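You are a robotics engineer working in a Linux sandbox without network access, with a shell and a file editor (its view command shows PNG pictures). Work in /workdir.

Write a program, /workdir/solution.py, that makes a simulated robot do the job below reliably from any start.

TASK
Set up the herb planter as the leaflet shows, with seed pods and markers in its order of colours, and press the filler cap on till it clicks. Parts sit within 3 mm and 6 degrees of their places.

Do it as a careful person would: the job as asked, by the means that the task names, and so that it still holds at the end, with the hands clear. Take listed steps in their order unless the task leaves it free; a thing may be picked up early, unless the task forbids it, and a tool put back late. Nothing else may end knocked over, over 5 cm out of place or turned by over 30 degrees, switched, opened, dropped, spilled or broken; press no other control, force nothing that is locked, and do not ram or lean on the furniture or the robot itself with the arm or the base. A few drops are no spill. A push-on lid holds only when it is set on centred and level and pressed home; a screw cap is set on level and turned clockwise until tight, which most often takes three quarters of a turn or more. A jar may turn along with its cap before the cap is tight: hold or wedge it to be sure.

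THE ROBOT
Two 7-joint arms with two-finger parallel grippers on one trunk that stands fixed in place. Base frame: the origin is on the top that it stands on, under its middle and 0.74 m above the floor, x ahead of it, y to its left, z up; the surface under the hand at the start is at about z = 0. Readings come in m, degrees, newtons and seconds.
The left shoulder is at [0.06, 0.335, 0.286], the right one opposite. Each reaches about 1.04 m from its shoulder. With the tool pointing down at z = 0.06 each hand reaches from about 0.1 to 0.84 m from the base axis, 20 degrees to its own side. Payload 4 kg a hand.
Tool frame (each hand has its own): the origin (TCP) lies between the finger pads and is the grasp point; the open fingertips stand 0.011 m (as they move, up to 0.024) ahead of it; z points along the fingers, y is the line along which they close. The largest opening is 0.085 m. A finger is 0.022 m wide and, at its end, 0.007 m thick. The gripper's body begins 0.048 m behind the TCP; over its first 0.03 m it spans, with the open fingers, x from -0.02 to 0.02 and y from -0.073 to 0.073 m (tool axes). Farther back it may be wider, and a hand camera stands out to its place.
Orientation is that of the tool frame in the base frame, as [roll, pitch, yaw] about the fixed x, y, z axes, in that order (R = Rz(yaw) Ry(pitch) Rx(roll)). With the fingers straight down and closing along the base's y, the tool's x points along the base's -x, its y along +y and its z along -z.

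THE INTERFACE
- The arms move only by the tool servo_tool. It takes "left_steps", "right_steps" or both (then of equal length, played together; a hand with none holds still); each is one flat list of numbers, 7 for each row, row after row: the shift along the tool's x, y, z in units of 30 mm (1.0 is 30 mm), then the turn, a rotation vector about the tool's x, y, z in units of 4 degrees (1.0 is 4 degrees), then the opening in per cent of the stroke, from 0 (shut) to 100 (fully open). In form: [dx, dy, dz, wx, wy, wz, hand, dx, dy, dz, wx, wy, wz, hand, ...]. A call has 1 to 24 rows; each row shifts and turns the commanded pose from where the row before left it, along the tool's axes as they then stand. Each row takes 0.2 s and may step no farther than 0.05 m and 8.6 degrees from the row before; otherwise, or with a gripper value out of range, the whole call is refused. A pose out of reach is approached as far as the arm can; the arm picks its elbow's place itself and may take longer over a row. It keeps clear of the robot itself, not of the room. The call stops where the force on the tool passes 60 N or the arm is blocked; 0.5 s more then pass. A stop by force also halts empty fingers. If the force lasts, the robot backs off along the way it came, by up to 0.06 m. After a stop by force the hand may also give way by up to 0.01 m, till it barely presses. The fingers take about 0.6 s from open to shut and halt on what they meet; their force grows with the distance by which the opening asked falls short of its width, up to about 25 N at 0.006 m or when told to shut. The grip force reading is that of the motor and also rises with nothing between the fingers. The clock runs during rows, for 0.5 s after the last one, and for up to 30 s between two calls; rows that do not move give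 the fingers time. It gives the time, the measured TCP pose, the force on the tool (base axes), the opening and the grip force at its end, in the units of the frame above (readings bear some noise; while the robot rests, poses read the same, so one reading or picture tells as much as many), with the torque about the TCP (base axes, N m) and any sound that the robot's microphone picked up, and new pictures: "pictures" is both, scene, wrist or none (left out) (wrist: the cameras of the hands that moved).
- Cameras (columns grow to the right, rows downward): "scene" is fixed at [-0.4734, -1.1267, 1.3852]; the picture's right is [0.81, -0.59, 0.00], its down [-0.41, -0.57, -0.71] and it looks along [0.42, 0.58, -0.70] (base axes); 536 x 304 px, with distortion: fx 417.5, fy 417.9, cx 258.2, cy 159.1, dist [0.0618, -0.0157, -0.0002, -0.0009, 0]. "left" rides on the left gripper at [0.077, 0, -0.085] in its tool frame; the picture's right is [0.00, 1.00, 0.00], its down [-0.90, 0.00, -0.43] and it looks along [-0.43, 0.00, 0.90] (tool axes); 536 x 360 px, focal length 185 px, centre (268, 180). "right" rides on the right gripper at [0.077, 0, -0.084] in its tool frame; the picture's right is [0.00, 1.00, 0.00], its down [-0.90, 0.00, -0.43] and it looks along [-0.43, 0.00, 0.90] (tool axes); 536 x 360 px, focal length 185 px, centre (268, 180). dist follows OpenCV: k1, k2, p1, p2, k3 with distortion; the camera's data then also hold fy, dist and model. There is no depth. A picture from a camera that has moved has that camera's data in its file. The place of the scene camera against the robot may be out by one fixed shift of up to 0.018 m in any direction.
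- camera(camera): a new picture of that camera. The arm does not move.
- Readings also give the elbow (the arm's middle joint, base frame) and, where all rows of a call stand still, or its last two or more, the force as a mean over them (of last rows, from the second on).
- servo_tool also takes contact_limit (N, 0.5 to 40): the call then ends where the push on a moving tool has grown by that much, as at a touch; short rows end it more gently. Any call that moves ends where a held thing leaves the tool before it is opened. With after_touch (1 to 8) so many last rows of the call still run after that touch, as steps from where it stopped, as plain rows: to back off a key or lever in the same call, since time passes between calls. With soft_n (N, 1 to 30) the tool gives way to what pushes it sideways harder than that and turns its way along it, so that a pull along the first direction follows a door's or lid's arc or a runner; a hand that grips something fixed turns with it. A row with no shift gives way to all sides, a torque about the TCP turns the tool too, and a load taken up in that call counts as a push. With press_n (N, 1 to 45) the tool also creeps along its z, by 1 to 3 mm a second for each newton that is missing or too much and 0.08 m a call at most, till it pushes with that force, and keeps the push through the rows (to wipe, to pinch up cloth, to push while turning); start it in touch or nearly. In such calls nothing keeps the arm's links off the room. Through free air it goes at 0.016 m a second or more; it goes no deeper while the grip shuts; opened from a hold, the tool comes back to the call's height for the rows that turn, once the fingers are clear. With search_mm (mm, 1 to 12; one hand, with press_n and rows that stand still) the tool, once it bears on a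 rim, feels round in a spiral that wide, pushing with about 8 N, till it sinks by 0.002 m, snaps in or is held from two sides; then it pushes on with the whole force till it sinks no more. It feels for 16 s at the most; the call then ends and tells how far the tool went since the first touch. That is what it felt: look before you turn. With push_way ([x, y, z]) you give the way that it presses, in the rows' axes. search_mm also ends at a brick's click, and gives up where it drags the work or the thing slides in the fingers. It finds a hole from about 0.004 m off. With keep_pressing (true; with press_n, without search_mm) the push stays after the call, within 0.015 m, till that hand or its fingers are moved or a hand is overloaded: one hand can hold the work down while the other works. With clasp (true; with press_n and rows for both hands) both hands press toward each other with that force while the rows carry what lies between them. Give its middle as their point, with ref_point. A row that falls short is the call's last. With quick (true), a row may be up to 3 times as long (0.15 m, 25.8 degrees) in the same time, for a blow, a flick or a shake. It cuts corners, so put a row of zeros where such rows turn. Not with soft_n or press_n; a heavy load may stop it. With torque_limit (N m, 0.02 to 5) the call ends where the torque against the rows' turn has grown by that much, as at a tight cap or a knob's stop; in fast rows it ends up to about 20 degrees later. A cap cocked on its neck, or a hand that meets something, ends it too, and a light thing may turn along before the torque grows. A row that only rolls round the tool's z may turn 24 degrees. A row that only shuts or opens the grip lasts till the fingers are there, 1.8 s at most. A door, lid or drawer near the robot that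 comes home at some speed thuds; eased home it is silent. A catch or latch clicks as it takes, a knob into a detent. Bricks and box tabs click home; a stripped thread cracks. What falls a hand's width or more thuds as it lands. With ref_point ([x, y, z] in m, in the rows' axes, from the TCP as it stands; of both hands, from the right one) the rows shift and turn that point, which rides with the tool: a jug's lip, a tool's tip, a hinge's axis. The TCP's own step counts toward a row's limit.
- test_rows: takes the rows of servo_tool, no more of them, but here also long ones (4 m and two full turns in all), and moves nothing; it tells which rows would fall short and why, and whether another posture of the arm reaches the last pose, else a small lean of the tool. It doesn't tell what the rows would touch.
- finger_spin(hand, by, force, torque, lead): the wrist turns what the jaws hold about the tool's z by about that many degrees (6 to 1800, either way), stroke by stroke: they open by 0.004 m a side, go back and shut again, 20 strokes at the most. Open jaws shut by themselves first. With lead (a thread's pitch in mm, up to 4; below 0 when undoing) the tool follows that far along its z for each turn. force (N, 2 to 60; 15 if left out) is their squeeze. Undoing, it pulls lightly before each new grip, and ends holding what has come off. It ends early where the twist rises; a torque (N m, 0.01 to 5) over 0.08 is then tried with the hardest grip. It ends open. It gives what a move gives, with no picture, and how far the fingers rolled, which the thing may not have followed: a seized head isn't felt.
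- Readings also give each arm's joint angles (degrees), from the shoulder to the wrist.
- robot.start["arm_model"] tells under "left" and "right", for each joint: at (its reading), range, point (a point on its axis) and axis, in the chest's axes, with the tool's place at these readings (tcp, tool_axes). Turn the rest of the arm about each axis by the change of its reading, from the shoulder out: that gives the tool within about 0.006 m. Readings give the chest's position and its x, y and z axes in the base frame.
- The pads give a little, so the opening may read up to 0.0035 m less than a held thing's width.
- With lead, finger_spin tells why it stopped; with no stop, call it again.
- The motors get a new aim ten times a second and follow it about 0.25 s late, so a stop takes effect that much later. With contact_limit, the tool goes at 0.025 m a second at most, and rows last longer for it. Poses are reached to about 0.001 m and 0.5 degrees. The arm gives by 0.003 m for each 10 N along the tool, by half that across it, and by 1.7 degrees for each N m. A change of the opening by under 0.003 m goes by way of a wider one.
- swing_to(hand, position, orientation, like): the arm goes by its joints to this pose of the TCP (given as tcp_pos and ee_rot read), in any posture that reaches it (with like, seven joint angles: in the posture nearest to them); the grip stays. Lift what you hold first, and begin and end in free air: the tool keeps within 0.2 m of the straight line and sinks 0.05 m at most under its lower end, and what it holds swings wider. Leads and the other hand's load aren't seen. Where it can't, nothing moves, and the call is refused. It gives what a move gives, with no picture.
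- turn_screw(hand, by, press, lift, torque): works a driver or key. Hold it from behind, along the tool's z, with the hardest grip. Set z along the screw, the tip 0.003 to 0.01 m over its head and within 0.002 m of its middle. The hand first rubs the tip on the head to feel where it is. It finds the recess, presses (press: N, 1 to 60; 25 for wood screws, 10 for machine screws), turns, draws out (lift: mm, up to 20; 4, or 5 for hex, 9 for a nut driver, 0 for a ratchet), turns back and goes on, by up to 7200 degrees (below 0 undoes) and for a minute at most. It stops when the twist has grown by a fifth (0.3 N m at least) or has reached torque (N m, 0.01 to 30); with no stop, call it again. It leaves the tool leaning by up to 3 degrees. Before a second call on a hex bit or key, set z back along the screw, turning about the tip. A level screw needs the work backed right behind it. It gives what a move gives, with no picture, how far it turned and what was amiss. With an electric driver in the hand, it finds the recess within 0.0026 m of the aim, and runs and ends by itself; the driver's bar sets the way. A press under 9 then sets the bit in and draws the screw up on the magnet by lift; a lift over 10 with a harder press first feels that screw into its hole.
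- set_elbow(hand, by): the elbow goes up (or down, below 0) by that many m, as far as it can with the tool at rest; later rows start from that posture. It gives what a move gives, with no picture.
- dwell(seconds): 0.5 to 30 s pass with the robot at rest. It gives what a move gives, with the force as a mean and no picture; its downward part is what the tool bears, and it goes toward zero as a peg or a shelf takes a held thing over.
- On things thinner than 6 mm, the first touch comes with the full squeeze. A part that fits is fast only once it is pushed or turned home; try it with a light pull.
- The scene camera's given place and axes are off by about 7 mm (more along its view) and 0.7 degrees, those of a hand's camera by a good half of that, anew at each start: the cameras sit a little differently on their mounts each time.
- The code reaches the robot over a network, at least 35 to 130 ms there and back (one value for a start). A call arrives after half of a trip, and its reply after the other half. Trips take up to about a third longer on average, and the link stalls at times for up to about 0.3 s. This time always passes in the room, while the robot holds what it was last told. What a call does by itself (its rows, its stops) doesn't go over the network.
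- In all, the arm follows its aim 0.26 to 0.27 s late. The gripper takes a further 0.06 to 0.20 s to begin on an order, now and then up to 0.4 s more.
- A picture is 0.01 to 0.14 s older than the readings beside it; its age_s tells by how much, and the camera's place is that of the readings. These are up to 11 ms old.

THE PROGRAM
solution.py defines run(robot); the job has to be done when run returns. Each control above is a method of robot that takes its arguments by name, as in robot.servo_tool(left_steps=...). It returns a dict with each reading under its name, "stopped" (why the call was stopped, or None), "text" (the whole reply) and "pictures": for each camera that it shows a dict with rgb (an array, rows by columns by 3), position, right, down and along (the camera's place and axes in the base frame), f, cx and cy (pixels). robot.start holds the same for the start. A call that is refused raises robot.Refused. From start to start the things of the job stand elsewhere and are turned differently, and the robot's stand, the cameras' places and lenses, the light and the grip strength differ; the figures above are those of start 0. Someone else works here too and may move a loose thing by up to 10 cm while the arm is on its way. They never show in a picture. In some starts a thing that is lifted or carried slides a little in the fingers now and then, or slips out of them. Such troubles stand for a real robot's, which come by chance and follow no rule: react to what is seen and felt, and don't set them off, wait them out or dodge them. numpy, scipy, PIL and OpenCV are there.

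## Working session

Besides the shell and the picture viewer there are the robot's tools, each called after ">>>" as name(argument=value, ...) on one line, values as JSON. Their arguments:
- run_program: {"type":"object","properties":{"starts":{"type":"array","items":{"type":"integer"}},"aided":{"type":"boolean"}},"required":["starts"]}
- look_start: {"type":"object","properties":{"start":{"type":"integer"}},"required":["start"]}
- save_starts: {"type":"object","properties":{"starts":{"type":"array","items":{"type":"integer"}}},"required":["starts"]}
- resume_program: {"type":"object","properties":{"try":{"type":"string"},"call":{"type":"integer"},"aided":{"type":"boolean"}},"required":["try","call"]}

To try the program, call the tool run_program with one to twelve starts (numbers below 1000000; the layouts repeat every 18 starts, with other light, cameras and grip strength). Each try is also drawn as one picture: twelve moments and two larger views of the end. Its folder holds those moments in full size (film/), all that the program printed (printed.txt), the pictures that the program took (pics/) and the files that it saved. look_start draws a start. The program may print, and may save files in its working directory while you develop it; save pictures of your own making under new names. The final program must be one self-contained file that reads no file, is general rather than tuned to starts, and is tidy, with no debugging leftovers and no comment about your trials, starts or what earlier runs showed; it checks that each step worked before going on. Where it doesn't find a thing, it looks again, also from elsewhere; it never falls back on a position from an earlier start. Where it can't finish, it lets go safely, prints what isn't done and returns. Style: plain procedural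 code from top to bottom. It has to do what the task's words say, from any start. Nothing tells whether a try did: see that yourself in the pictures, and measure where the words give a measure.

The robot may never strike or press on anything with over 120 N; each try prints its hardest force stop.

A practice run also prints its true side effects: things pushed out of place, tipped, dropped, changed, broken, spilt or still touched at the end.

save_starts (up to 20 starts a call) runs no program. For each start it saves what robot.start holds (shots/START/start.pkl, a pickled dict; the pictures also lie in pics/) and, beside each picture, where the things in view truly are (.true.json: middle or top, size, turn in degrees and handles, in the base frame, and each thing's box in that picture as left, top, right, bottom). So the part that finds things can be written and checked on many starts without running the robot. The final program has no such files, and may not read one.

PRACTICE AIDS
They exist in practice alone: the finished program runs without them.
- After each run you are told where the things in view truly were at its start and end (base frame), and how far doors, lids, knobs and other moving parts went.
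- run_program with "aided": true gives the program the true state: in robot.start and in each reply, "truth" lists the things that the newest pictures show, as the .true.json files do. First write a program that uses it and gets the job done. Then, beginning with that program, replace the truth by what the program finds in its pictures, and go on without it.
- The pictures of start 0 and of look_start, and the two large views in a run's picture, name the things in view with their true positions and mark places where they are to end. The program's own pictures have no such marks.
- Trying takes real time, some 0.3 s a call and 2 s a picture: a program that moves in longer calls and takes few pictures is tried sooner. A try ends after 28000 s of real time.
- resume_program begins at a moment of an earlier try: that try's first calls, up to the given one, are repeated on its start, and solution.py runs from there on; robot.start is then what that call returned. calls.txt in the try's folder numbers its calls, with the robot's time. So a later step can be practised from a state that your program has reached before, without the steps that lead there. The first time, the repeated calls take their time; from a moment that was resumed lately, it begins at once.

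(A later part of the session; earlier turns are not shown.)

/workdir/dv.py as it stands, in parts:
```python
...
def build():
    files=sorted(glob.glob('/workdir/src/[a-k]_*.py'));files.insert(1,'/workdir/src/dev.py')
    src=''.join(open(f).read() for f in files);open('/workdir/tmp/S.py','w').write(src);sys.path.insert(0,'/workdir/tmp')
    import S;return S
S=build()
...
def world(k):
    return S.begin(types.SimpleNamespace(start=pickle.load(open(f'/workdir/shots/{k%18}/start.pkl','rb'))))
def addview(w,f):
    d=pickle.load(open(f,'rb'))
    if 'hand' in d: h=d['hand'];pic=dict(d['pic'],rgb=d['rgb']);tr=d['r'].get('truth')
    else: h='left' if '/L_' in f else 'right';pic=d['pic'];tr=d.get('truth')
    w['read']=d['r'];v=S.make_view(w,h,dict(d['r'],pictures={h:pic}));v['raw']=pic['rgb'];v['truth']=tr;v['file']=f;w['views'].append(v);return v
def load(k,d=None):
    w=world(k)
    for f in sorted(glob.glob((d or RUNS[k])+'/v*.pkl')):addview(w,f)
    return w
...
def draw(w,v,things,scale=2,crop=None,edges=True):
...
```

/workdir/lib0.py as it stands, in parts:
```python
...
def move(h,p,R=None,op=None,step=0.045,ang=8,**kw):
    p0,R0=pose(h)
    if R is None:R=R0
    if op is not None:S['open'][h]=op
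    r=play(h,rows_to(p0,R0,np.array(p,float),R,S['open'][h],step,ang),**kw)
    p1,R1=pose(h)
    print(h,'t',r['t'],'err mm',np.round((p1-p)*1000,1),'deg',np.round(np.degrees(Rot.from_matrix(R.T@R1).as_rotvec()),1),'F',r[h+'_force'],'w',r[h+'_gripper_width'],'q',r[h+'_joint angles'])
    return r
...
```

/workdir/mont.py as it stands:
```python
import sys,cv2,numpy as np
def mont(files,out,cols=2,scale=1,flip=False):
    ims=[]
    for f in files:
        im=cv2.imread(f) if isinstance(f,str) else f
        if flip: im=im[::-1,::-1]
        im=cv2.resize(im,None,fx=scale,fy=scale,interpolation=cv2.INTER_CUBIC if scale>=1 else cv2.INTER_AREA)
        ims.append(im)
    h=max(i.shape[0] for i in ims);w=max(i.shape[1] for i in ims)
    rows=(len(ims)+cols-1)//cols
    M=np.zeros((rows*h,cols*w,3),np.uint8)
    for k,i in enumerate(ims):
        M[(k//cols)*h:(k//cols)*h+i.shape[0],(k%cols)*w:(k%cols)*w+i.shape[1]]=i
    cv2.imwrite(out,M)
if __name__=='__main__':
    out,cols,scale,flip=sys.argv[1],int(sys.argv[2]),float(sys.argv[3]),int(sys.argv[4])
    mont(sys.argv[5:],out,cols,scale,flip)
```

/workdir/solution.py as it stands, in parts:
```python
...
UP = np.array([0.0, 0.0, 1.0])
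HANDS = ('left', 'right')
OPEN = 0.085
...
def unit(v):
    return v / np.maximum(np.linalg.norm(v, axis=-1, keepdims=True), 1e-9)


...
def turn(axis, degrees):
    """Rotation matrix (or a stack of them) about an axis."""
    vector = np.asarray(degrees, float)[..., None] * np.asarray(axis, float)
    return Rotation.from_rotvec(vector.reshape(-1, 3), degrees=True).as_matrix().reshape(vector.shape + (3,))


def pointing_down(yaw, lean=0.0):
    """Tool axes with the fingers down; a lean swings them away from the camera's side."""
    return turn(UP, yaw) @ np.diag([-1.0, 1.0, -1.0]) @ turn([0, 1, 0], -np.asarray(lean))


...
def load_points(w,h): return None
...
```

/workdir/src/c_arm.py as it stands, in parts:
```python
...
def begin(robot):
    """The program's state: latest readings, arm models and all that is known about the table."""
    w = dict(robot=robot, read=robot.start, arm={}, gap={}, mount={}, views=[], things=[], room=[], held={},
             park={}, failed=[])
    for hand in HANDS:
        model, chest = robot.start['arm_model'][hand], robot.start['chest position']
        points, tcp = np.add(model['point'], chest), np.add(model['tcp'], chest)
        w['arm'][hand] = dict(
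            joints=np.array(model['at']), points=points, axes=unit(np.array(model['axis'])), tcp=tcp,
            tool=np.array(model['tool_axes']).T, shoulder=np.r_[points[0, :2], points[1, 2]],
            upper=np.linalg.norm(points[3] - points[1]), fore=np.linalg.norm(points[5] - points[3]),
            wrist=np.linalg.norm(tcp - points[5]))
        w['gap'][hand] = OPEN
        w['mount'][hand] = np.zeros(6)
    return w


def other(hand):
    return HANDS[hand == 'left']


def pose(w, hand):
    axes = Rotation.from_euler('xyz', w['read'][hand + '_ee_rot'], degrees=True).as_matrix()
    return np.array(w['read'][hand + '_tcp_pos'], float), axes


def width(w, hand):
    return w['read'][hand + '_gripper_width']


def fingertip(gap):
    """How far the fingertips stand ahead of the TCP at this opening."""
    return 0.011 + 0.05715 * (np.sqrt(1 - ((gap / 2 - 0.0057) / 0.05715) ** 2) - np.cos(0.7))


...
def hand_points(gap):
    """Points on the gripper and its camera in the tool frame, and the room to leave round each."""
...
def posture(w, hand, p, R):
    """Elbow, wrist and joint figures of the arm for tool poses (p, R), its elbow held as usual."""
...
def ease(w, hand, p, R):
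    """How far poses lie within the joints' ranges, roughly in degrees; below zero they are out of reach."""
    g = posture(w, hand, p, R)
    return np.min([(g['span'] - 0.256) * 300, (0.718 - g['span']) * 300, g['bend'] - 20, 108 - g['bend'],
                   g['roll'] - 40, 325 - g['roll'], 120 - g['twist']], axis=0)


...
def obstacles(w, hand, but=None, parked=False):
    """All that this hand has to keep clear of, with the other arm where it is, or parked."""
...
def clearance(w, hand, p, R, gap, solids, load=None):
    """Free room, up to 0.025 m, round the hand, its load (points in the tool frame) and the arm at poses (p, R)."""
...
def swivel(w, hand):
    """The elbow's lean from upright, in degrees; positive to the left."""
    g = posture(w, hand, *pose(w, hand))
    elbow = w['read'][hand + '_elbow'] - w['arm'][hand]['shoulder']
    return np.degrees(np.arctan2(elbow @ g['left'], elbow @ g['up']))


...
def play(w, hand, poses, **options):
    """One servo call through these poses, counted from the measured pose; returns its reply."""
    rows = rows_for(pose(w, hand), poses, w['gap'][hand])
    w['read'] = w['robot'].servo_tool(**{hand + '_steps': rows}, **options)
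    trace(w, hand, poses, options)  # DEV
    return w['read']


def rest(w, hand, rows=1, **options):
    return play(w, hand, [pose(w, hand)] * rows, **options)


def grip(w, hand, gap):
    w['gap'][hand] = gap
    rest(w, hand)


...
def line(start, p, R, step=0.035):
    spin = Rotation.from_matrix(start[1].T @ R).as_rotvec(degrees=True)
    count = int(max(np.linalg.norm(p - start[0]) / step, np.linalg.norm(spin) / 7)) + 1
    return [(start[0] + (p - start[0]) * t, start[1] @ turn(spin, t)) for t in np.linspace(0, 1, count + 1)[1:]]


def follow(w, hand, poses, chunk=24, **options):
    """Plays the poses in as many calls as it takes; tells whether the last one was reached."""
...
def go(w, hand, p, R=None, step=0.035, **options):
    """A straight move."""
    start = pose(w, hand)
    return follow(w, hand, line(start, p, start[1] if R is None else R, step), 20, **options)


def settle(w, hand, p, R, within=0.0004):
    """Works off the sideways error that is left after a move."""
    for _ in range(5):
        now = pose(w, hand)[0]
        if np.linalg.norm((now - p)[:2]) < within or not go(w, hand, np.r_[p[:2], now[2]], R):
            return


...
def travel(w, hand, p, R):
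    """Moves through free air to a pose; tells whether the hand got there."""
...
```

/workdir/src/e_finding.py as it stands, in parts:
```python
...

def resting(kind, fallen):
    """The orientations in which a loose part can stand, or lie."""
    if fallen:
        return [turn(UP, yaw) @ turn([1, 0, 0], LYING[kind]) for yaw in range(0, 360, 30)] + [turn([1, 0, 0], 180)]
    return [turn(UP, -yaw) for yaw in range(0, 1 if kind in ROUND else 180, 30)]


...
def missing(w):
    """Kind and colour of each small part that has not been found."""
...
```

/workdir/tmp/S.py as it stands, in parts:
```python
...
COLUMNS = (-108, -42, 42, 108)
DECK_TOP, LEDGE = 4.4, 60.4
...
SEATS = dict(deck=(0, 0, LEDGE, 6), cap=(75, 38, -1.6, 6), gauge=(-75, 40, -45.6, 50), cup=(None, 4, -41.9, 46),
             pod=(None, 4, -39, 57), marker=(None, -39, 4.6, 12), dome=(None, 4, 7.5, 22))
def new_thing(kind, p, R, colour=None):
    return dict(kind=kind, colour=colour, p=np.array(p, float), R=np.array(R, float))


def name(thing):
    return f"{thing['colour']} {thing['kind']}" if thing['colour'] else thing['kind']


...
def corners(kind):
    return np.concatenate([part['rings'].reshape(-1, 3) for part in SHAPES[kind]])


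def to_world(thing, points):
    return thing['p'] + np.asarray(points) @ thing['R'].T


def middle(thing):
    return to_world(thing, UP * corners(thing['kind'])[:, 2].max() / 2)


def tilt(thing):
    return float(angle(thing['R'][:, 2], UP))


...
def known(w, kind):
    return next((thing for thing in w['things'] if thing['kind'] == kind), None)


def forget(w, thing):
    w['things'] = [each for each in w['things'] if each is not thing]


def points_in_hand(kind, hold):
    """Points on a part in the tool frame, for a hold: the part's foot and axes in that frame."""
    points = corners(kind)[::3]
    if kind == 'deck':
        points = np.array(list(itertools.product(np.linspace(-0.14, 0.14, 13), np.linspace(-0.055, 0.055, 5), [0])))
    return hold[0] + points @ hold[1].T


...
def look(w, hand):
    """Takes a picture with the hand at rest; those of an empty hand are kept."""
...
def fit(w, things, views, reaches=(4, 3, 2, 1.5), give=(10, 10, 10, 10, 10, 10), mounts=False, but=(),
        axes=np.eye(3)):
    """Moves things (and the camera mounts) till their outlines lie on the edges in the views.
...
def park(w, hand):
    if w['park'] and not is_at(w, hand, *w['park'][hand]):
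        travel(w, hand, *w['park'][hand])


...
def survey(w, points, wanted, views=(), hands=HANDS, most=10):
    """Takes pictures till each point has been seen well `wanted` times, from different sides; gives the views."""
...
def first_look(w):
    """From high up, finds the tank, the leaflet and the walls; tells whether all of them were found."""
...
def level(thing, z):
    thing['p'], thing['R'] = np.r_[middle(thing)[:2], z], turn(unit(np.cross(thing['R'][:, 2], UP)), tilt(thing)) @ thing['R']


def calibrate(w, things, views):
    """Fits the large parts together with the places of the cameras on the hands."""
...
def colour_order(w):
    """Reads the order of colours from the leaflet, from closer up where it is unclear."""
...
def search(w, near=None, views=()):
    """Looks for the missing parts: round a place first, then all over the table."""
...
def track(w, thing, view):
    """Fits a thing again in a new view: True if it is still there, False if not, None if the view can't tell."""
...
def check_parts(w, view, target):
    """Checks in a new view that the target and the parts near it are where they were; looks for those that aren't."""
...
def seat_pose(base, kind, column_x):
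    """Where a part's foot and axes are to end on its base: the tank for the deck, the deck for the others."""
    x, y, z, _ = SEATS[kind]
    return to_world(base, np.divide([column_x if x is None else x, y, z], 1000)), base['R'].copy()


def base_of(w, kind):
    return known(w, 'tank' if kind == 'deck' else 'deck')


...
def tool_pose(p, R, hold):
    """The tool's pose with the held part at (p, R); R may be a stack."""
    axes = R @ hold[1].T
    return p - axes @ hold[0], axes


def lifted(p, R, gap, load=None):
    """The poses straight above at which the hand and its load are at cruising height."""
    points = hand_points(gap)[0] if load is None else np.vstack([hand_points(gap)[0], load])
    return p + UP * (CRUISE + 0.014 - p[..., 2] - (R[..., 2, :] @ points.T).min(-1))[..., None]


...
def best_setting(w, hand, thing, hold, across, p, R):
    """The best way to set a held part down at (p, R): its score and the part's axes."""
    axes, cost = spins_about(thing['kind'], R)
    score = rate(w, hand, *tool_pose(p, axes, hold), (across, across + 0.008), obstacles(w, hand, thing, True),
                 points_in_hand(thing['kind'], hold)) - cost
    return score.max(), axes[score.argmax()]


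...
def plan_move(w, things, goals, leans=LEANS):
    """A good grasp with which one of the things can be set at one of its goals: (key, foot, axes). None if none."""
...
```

View /workdir/tmp/a.png

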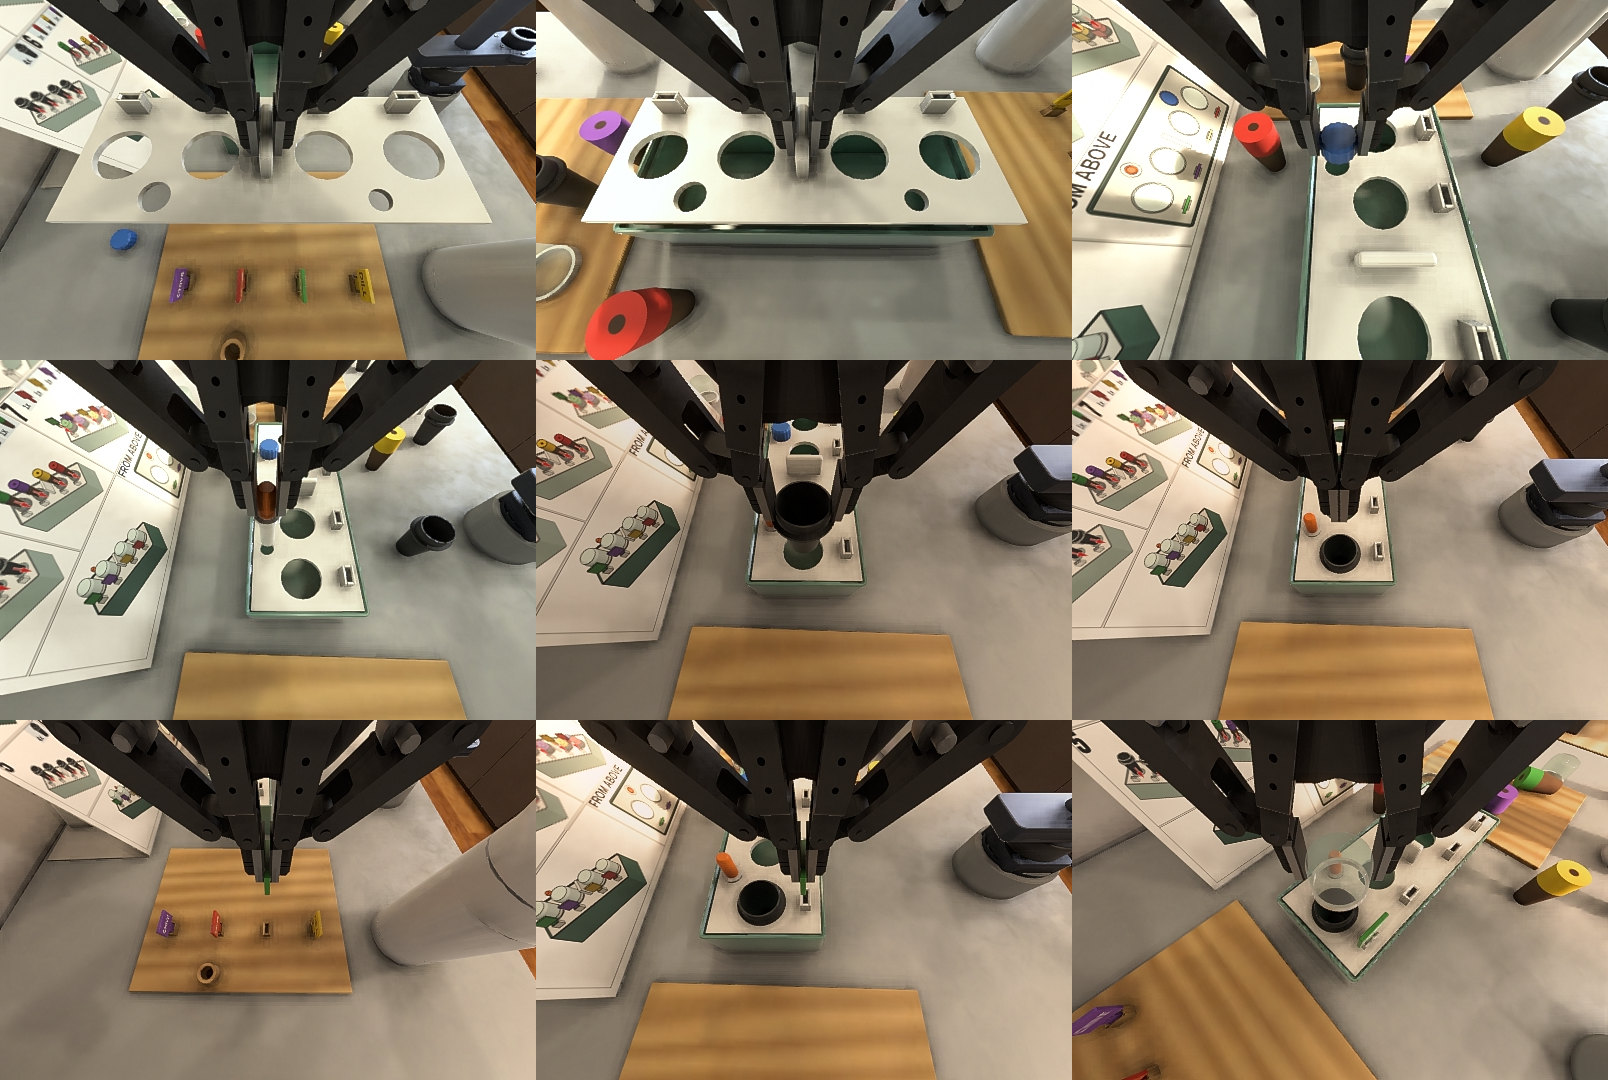

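```bash
cd /workdir && cat > src/i_handling.py <<'E'
# ---------------------------------------------------------------- handling

# Shifts in mm, along and across the pads, at which a part that bears on a rim is tried again.
HOPS = sorted(itertools.product(np.arange(-3, 4) * 1.2, (-1.0, 0, 1.0)), key=lambda hop: np.hypot(hop[0], 2 * hop[1]))


def holding(w, hand):
    across = w['held'][hand]['across']
    return max(across - 0.005, 0.002) < width(w, hand) < across + 0.004


def rise(w, hand, slow=0.025):
    """Straight up to cruising height, gently for the first stretch."""
    p, R = pose(w, hand)
    top = lifted(p, R, width(w, hand), load_points(w, hand))
    if top[2] > p[2]:
        clear = p + UP * min(slow, top[2] - p[2])
        follow(w, hand, line((p, R), clear, R, 0.007) + line((clear, R), top, R, 0.025))


def let_go(w, hand):
    w['held'].pop(hand, None)
    grip(w, hand, min(width(w, hand) + 0.008, OPEN))
    rise(w, hand)


def open_wide(w, hand, p, R):
    """Has the fingers open out of the camera's way where a pose leaves room for that."""
    roomy = clearance(w, hand, p[None], R[None], OPEN, obstacles(w, hand))[0] > 0.006
    w['gap'][hand] = OPEN if roomy else w['gap'][hand]


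def pick(w, plan):
    """Picks a part up as planned, looking at it on the way down; tells whether it is in the hand."""
    hand, thing, gap = plan['hand'], plan['thing'], plan['gap']
    log('PICK', name(thing), hand, 'lean', plan['lean'], 'total %.1f' % plan['total'], thing['p'], 'tilt %.0f' % tilt(thing), 'goal', plan['goal'])  # DEV
    p, R = tool_pose(thing['p'], thing['R'] @ plan['spin'], plan['hold'])
    top = lifted(p, R, gap, points_in_hand(thing['kind'], plan['hold']))
    park(w, other(hand))
    w['gap'][hand] = gap
    open_wide(w, hand, top, R)
    if not travel(w, hand, top, R):
        w['failed'].append((hand, p, R))
        return False
    for height in (None, 0.008):
        if height:
            w['gap'][hand] = gap
            above = highest(thing) + height - p[2] - (hand_points(gap)[0] @ R[2]).min()
            go(w, hand, np.r_[p[:2], pose(w, hand)[0][2]], R)
            go(w, hand, p + UP * above, R, step=0.015)
        gone = check_parts(w, look(w, hand), thing)
        audit(w, [thing])  # DEV
        if gone:
            rise(w, hand)
            search(w, gone[0]['p'])
            return False
        p, R = tool_pose(thing['p'], thing['R'] @ plan['spin'], plan['hold'])
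    settle(w, hand, p, R, 0.0007)
    if go(w, hand, p, R, step=0.005, contact_limit=4):
        settle(w, hand, p, R, 0.0007, 3)
    if pose(w, hand)[0][2] < p[2] + 0.003:
        at, axes = pose(w, hand)
        thing.update(across=plan['across'], origin=(thing['p'], thing['R']),
                     hold=(axes.T @ (thing['p'] - at) * [1, 0, 1], plan['hold'][1] @ plan['spin'].T))
        w['held'][hand] = thing
        grip(w, hand, 0)
        if holding(w, hand):
            rise(w, hand, SEATS[thing['kind']][3] / 1000 + 0.01)
            return True
        del w['held'][hand]
        grip(w, hand, gap)
    log('PICK FAILED')  # DEV
    w['failed'].append((hand, p, R))
    rise(w, hand)
    forget(w, thing)
    search(w, thing['p'])
    return False


def measure_hold(w, hand, view):
    """Finds how the part sits between the pads, where it can slide and swivel."""
    thing, (p, R) = w['held'][hand], view['tool']
    foot, axes = thing['hold']
    thing.update(p=p + R @ foot, R=R @ axes)
    trials = []
    for shifts in ([(0, 0, 0)], itertools.product((-0.005, 0, 0.005), (0, 0.005, 0.01), (-12, 0, 12))):
        for x, z, swivel_by in shifts:
            swung = R @ turn([0, 1, 0], swivel_by)
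            trial = dict(thing, p=p + R @ [x, 0, z] + swung @ foot, R=swung @ axes)
            fit(w, [trial], [view], (4, 3, 2, 1.5), give=(2, 0.2, 2, 0.3, 3, 0.3), but=[thing], axes=R)
            trial['sure'] = trial['match'] - 0.08 * bool(trials)
            trials.append(trial)
        best = max(trials, key=lambda trial: trial['sure'])
        if best['match'] > 0.6:
            break
    log('  hold', name(thing), 'match %.2f %d first %.2f' % (best['match'], best['seen'], trials[0]['match']), 'shift', np.round(R.T @ (best['p'] - thing['p']) * 1000, 1), np.round(Rotation.from_matrix(R.T @ best['R'] @ axes.T).as_rotvec(degrees=True), 1))  # DEV
    audit(w, [thing, best])  # DEV
    if best['match'] > 0.4:
        thing.update(p=best['p'], R=best['R'], hold=(R.T @ (best['p'] - p), R.T @ best['R']))


def lower(w, hand, p, R, short):
    """Goes down till the part bears, and hops about where that is on a rim; tells whether it came down to p."""
    across = unit(R[:, 1] * [1, 1, 0])
    for hop in HOPS:
        aim = p + np.array([np.cross(across, UP), across]).T @ hop / 1000
        settle(w, hand, aim, R)
        go(w, hand, aim - UP * 0.008, R, step=0.003, contact_limit=4)
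        at = pose(w, hand)[0]
        log('  lower', hop, np.round((at - p) * 1000, 1))  # DEV
        if not holding(w, hand) or at[2] < p[2] + short:
            return holding(w, hand)
        go(w, hand, at + UP * 0.003, R)
    return False


def put(w, hand, p, R, depth):
    """Brings the held part over the pose (p, R) and lowers it there, `depth` deep into its seat."""
    thing = w['held'][hand]
    for _ in range(3):
        score, axes = best_setting(w, hand, thing, thing['hold'], thing['across'], p, R)
        log('PUT', name(thing), 'score %.1f' % score, p)  # DEV
        if score == -np.inf or not holding(w, hand):
            return False
        at, to = tool_pose(p, axes, thing['hold'])
        if travel(w, hand, lifted(at, to, thing['across'], load_points(w, hand)), to):
            for height in (depth + 0.014, depth + 0.004):
                if holding(w, hand):
                    measure_hold(w, hand, look(w, hand))
                    at, to = tool_pose(p, axes, thing['hold'])
                    go(w, hand, at + UP * height, to, step=0.012)
            if holding(w, hand) and lower(w, hand, at, to, max(0.0035, min(depth / 2, 0.005))):
                return True
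            rise(w, hand)
        w['failed'].append((hand, at, to))
    return False


def press(w, hand, forces):
    """Presses straight down, harder each time, till a click is heard."""
    for force in forces:
        if 'snap' not in w['heard']:
            rest(w, hand, 6, press_n=force, push_way=(-pose(w, hand)[1][2]).tolist())


E
cat > src/k_job.py <<'E'
# ---------------------------------------------------------------- the job

STEPS = dict(deck=1, cap=1, gauge=1, cup=4, pod=4, marker=4, dome=4)


def seated(w, kind):
    return [thing for thing in w['things'] if thing['kind'] == kind and 'seat' in thing]


def open_seats(w, thing):
    """The seats that are free for a part: column, foot and axes."""
    kind = thing['kind']
    columns = [COLUMNS[w['order'].index(thing['colour'])]] if thing['colour'] else COLUMNS[:STEPS[kind]]
    taken = [each['seat'] for each in seated(w, kind)]
    return [(x, *seat_pose(base_of(w, kind), kind, x)) for x in columns if x not in taken]


def confirm(w, hand, thing, column_x):
    """Looks whether a part that has been let go sits in its seat."""
    kind = thing['kind']
    thing['p'], thing['R'] = seat_pose(base_of(w, kind), kind, column_x)
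    thing.update(seat=column_x, since=w['read']['t'])
    open_wide(w, hand, *pose(w, hand))
    grip(w, hand, w['gap'][hand])
    view = look(w, hand)
    if kind == 'deck':
        views = survey(w, to_world(thing, [(x / 1000, 0, 0.006) for x in COLUMNS]), 2, [view], [hand], 3)
        calibrate(w, [thing, known(w, 'tank')], views)
        audit(w, [thing])  # DEV
        level(thing, LEDGE / 1000)
        return True
    found = track(w, thing, view)
    log('CONFIRM', name(thing), found and ('%.2f %d' % (found['match'], found['seen']), np.round((found['p'] - thing['p']) * 1000, 1), round(tilt(found), 1)))  # DEV
    audit(w, [thing])  # DEV
    return True


def install(w, plan):
    """Takes one part to its seat."""
    hand, thing, kind = plan['hand'], plan['thing'], plan['thing']['kind']
    if not pick(w, plan):
        return
    w['heard'] = ''
    if put(w, hand, *seat_pose(base_of(w, kind), kind, plan['goal']), SEATS[kind][3] / 1000):
        if kind == 'cap':
            press(w, hand, (14, 17, 20))
        let_go(w, hand)
        confirm(w, hand, thing, plan['goal'])
        return
    log('PUT FAILED', holding(w, hand))  # DEV
    if holding(w, hand):
        put(w, hand, *thing['origin'], 0.03)
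    near = pose(w, hand)[0]
    let_go(w, hand)
    forget(w, thing)
    search(w, near)


def do_step(w, kind):
    """Installs all parts of one kind; tells whether they are all in place."""
    for _ in range(STEPS[kind] + 5):
        loose = [thing for thing in w['things'] if thing['kind'] == kind and 'seat' not in thing]
        if len(seated(w, kind)) == STEPS[kind]:
            break
        plan = plan_move(w, loose, lambda thing: open_seats(w, thing))
        if plan:
            install(w, plan)
        elif loose:
            log('NO PLAN', kind)  # DEV
            break
        else:
            search(w)
    return len(seated(w, kind)) == STEPS[kind]


def run(robot):
    w = begin(robot)
    if not first_look(w):
        print('Not done: the planter, its leaflet or the walls round them were not found.')
        return
    w['order'] = colour_order(w)
    search(w, views=w['views'])
    for kind in STEPS:
        if not do_step(w, kind):
            print('Not done:', kind)
            if kind == 'deck':
                break
    for hand in HANDS:
        park(w, hand)
    finish(w)  # DEV
E
python - <<'E'
import re
p='/workdir/src/c_arm.py';s=open(p).read()
s=s.replace("park={}, failed=[])","park={}, failed=[], heard='')")
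s=s.replace("g['roll'] - 40, 325 - g['roll']","g['roll'] - 40, 346 - g['roll']")
s=s.replace("""    trace(w, hand, poses, options)  # DEV
""","""    w['heard'] += w['read'].get('heard') or ''
    trace(w, hand, poses, options)  # DEV
""")
s=s.replace('''def settle(w, hand, p, R, within=0.0004):
    """Works off the sideways error that is left after a move."""
    for _ in range(5):
        now = pose(w, hand)[0]
        if np.linalg.norm((now - p)[:2]) < within or not go(w, hand, np.r_[p[:2], now[2]], R):
            return
''','''def settle(w, hand, p, R, within=0.0004, axes=2):
    """Works off the error that is left after a move: sideways, or along all three axes."""
    for _ in range(5):
        now = pose(w, hand)[0]
        if np.linalg.norm((now - p)[:axes]) < within or not go(w, hand, np.r_[p[:axes], now[axes:]], R):
            return
''')
open(p,'w').write(s)
p='/workdir/src/e_finding.py';s=open(p).read()
s=s.replace('''def resting(''','''def highest(thing):
    return to_world(thing, corners(thing['kind']))[:, 2].max()


def resting(''')
open(p,'w').write(s)
E
cat > src/dev.py <<'E'
import pickle, time  # DEV
TRUTH={}  # DEV
def log(*a):  # DEV
    print(*[np.round(x,4) if isinstance(x,(np.ndarray,float,np.floating)) else x for x in a])  # DEV
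def trace(w,h,poses,options):  # DEV
    r=w['read'];p1,R1=pose(w,h);p,R=poses[-1];w['calls']=w.get('calls',0)+1  # DEV
    print('   .',h[0],r['t'],'n',len(poses),'p',np.round(p1,3),'err',np.round((p1-p)*1000,1),np.round(np.degrees(Rotation.from_matrix(R.T@R1).magnitude()),1),'sw %.0f roll %.0f'%(swivel(w,h),posture(w,h,p1,R1)['roll']),'q7',r[h+'_joint angles'][6],'F',r[h+'_force'],'w',r[h+'_gripper_width'],{k:v for k,v in options.items() if k!='pictures'} or '',(r['stopped'] or '')[:110],{k:v for k,v in r.items() if not k.startswith(('left','right','chest','stopped')) and k not in('text','t','pictures','truth')} or '')  # DEV
def dump(w,h,reply):  # DEV
    w['n']=w.get('n',0)+1;w['truth']=reply.get('truth') or []  # DEV
    for t in w['truth']:TRUTH[t['name'],tuple(t['centre'])]=t  # DEV
    print('   pic',w['n'])  # DEV
    st={k:w.get(k) for k in('mount','things','room','table','sheet','leaflet','park','held','order','failed','gap')}  # DEV
    pickle.dump({'hand':h,'rgb':reply['pictures'][h]['rgb'],'pic':{k:v for k,v in reply['pictures'][h].items() if k!='rgb'},'r':{k:v for k,v in reply.items() if k not in('pictures','text')},'state':st},open('v%03d.pkl'%w['n'],'wb'))  # DEV
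def audit(w,things=None):  # DEV
    out=[]  # DEV
    for t in things or w['things']:  # DEV
        key=dict(deck='deck',cup='pod cup',dome='dome',cap='filler',gauge='float gauge',pod='seed pod',marker='marker',tank='xx')[t['kind']];herb=dict(green='basil',purple='chive',yellow='dill',red='thyme').get(t['colour'],'')  # DEV
        c=[x for x in(w.get('truth',[]) if things else TRUTH.values()) if key in x['name'] and herb in x['name']]  # DEV
        if c:x=min(c,key=lambda x:np.linalg.norm(x['centre']-middle(t)));out.append('%s %s tilt %.0f/%.0f'%(name(t),np.round((middle(t)-x['centre'])*1000,1),tilt(t),x['tilt']))  # DEV
    if out or not things:print('  AUDIT','; '.join(out),'' if things else missing(w))  # DEV
def finish(w):  # DEV
    print('END t',w['read']['t'],'calls',w.get('calls'),'pics',w.get('n'));print(' '*2500)  # DEV


E
cat > build.py <<'E'
import glob,sys
files=sorted(glob.glob('/workdir/src/[a-k]_*.py'));final=len(sys.argv)>1 and sys.argv[1]=='final'
if not final:files.insert(1,'/workdir/src/dev.py')
src=''.join(open(f).read().rstrip('\n')+'\n\n\n' for f in files).rstrip('\n')+'\n'
if final:src=''.join(l for l in src.splitlines(True) if not l.rstrip().endswith('# DEV'))
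elif len(sys.argv)>1:src+='\n\n'+open(sys.argv[1]).read()
compile(src,'solution.py','exec');open('/workdir/solution.py','w').write(src);print(len(src.splitlines()),'lines')
E
python - <<'E'
p='/workdir/dv.py';s=open(p).read()
s=s.replace("src=''.join(open(f).read() for f in files)","src=''.join(open(f).read()+'\\n' for f in files)")
open(p,'w').write(s)
E
python build.py; python -m pyflakes solution.py 2>&1 | head
cat > t9.py <<'E'
from dv import *
w=world(0);w['mount'],w['things']=pickle.load(open('tmp/cal0.pkl','rb'));w['things']=w['things'][:1]
S.log=lambda *a:print(*a)
ims=[]
for f,kind,zt,wd,spin,col in[('L_hold_deck','deck',8,8,90,None),('L_over_cap','cap',9,28,0,None),('L_over_gauge','gauge',52,14,0,None),('R_over_cup','cup',50,40,0,None),('R_hold_marker','marker',27,4,0,'green'),('R_over_marker','marker',27,4,0,'green'),('R_over_dome','dome',20,47.5,0,None)]:
    v=addview(w,f'runs/009_start0/{f}.pkl');h=v['hand'];R=S.pointing_down(spin)
    t=S.new_thing(kind,[0,0,0],np.eye(3),col);t['hold']=(np.array([0,0,S.fingertip(wd/1000)+zt/1000]),R.T);w['held']={h:t};w['truth']=v['truth'] or []
    S.measure_hold(w,h,v);ims.append(draw(w,v,[t],4,(S.middle(t),220)))
mont(ims,'tmp/a.png',4)
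E
OMP_NUM_THREADS=1 timeout 200 python t9.py
```

```text
1521 lines
python3.13: No module named pyflakes
  hold deck match 0.50 282 first 0.35 shift [ 7.5 -0.3  0.3] [ 0.2 -0.   0.1]
  AUDIT deck [0.1 0.8 1. ] tilt 0/0; deck [0.1 8.3 0.7] tilt 0/0 
  hold cap match 0.69 56 first 0.69 shift [ 0.4 -0.  -0.4] [-0. -0. -0.]
  hold gauge match 0.47 40 first 0.23 shift [-16.   -0.    4.1] [ -0.1 -13.4  -0. ]
  hold cup match 0.74 63 first 0.74 shift [-0.  -0.   0.4] [0.  0.7 0. ]
  AUDIT cup [-0.7 -0.6 -0.5] tilt 0/0; cup [-0.7 -1.  -1. ] tilt 1/0 
  hold green marker match 0.65 10 first 0.65 shift [-0.7 -0.  -0.6] [-0.   0.2 -0. ]
  AUDIT green marker [-0.   0.2 -1. ] tilt 0/0; green marker [-0.1 -0.6 -0.5] tilt 0/0 
  hold green marker match 0.57 10 first 0.57 shift [-0.5 -0.  -0.5] [-0.   0.1 -0. ]
  AUDIT green marker [ 0.   0.8 -0.8] tilt 0/0; green marker [-0.   0.2 -0.3] tilt 0/0 
  hold dome match 0.59 187 first 0.59 shift [ 0.3 -0.1  1.3] [0.1 1.1 0. ]
  AUDIT dome [0.4 0.2 1.3] tilt 0/1; dome [ 0.4  0.1 -0. ] tilt 1/1 
```

View /workdir/tmp/a.png

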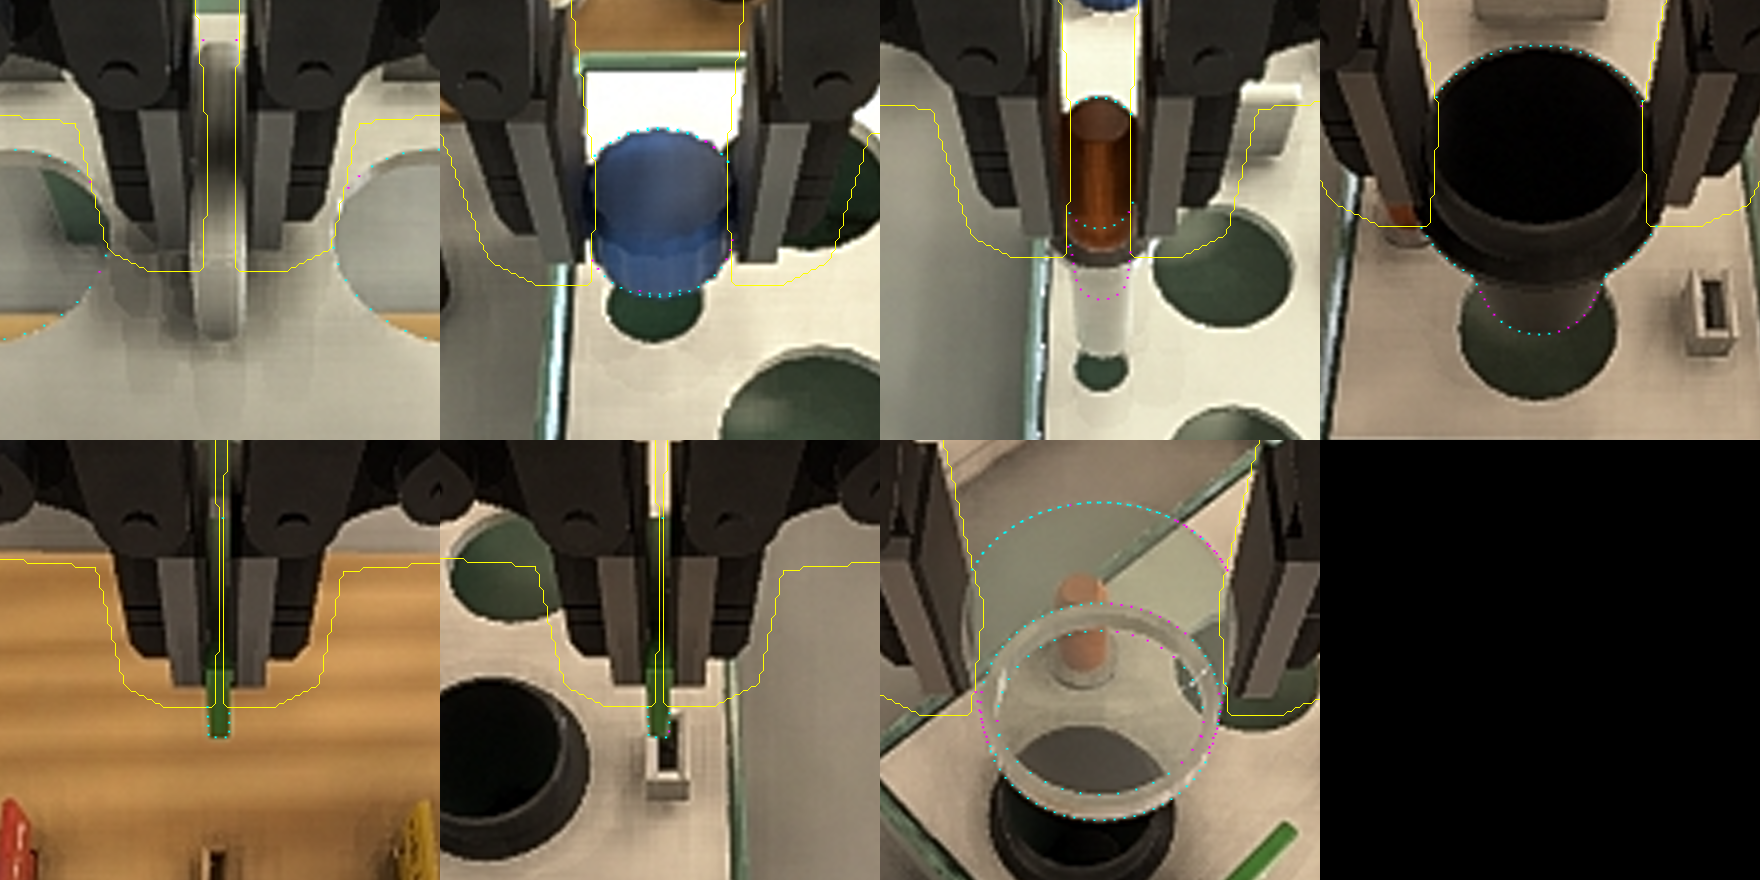

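```bash
cd /workdir && python - <<'E'
p='/workdir/src/i_handling.py';s=open(p).read()
s=s.replace("trial['sure'] = trial['match'] - 0.08 * bool(trials)","trial['sure'] = trial['match'] - (0.12 if trial['match'] > 0.55 else 1) * bool(trials)")
open(p,'w').write(s)
E
python build.py
```

```text
1521 lines
```

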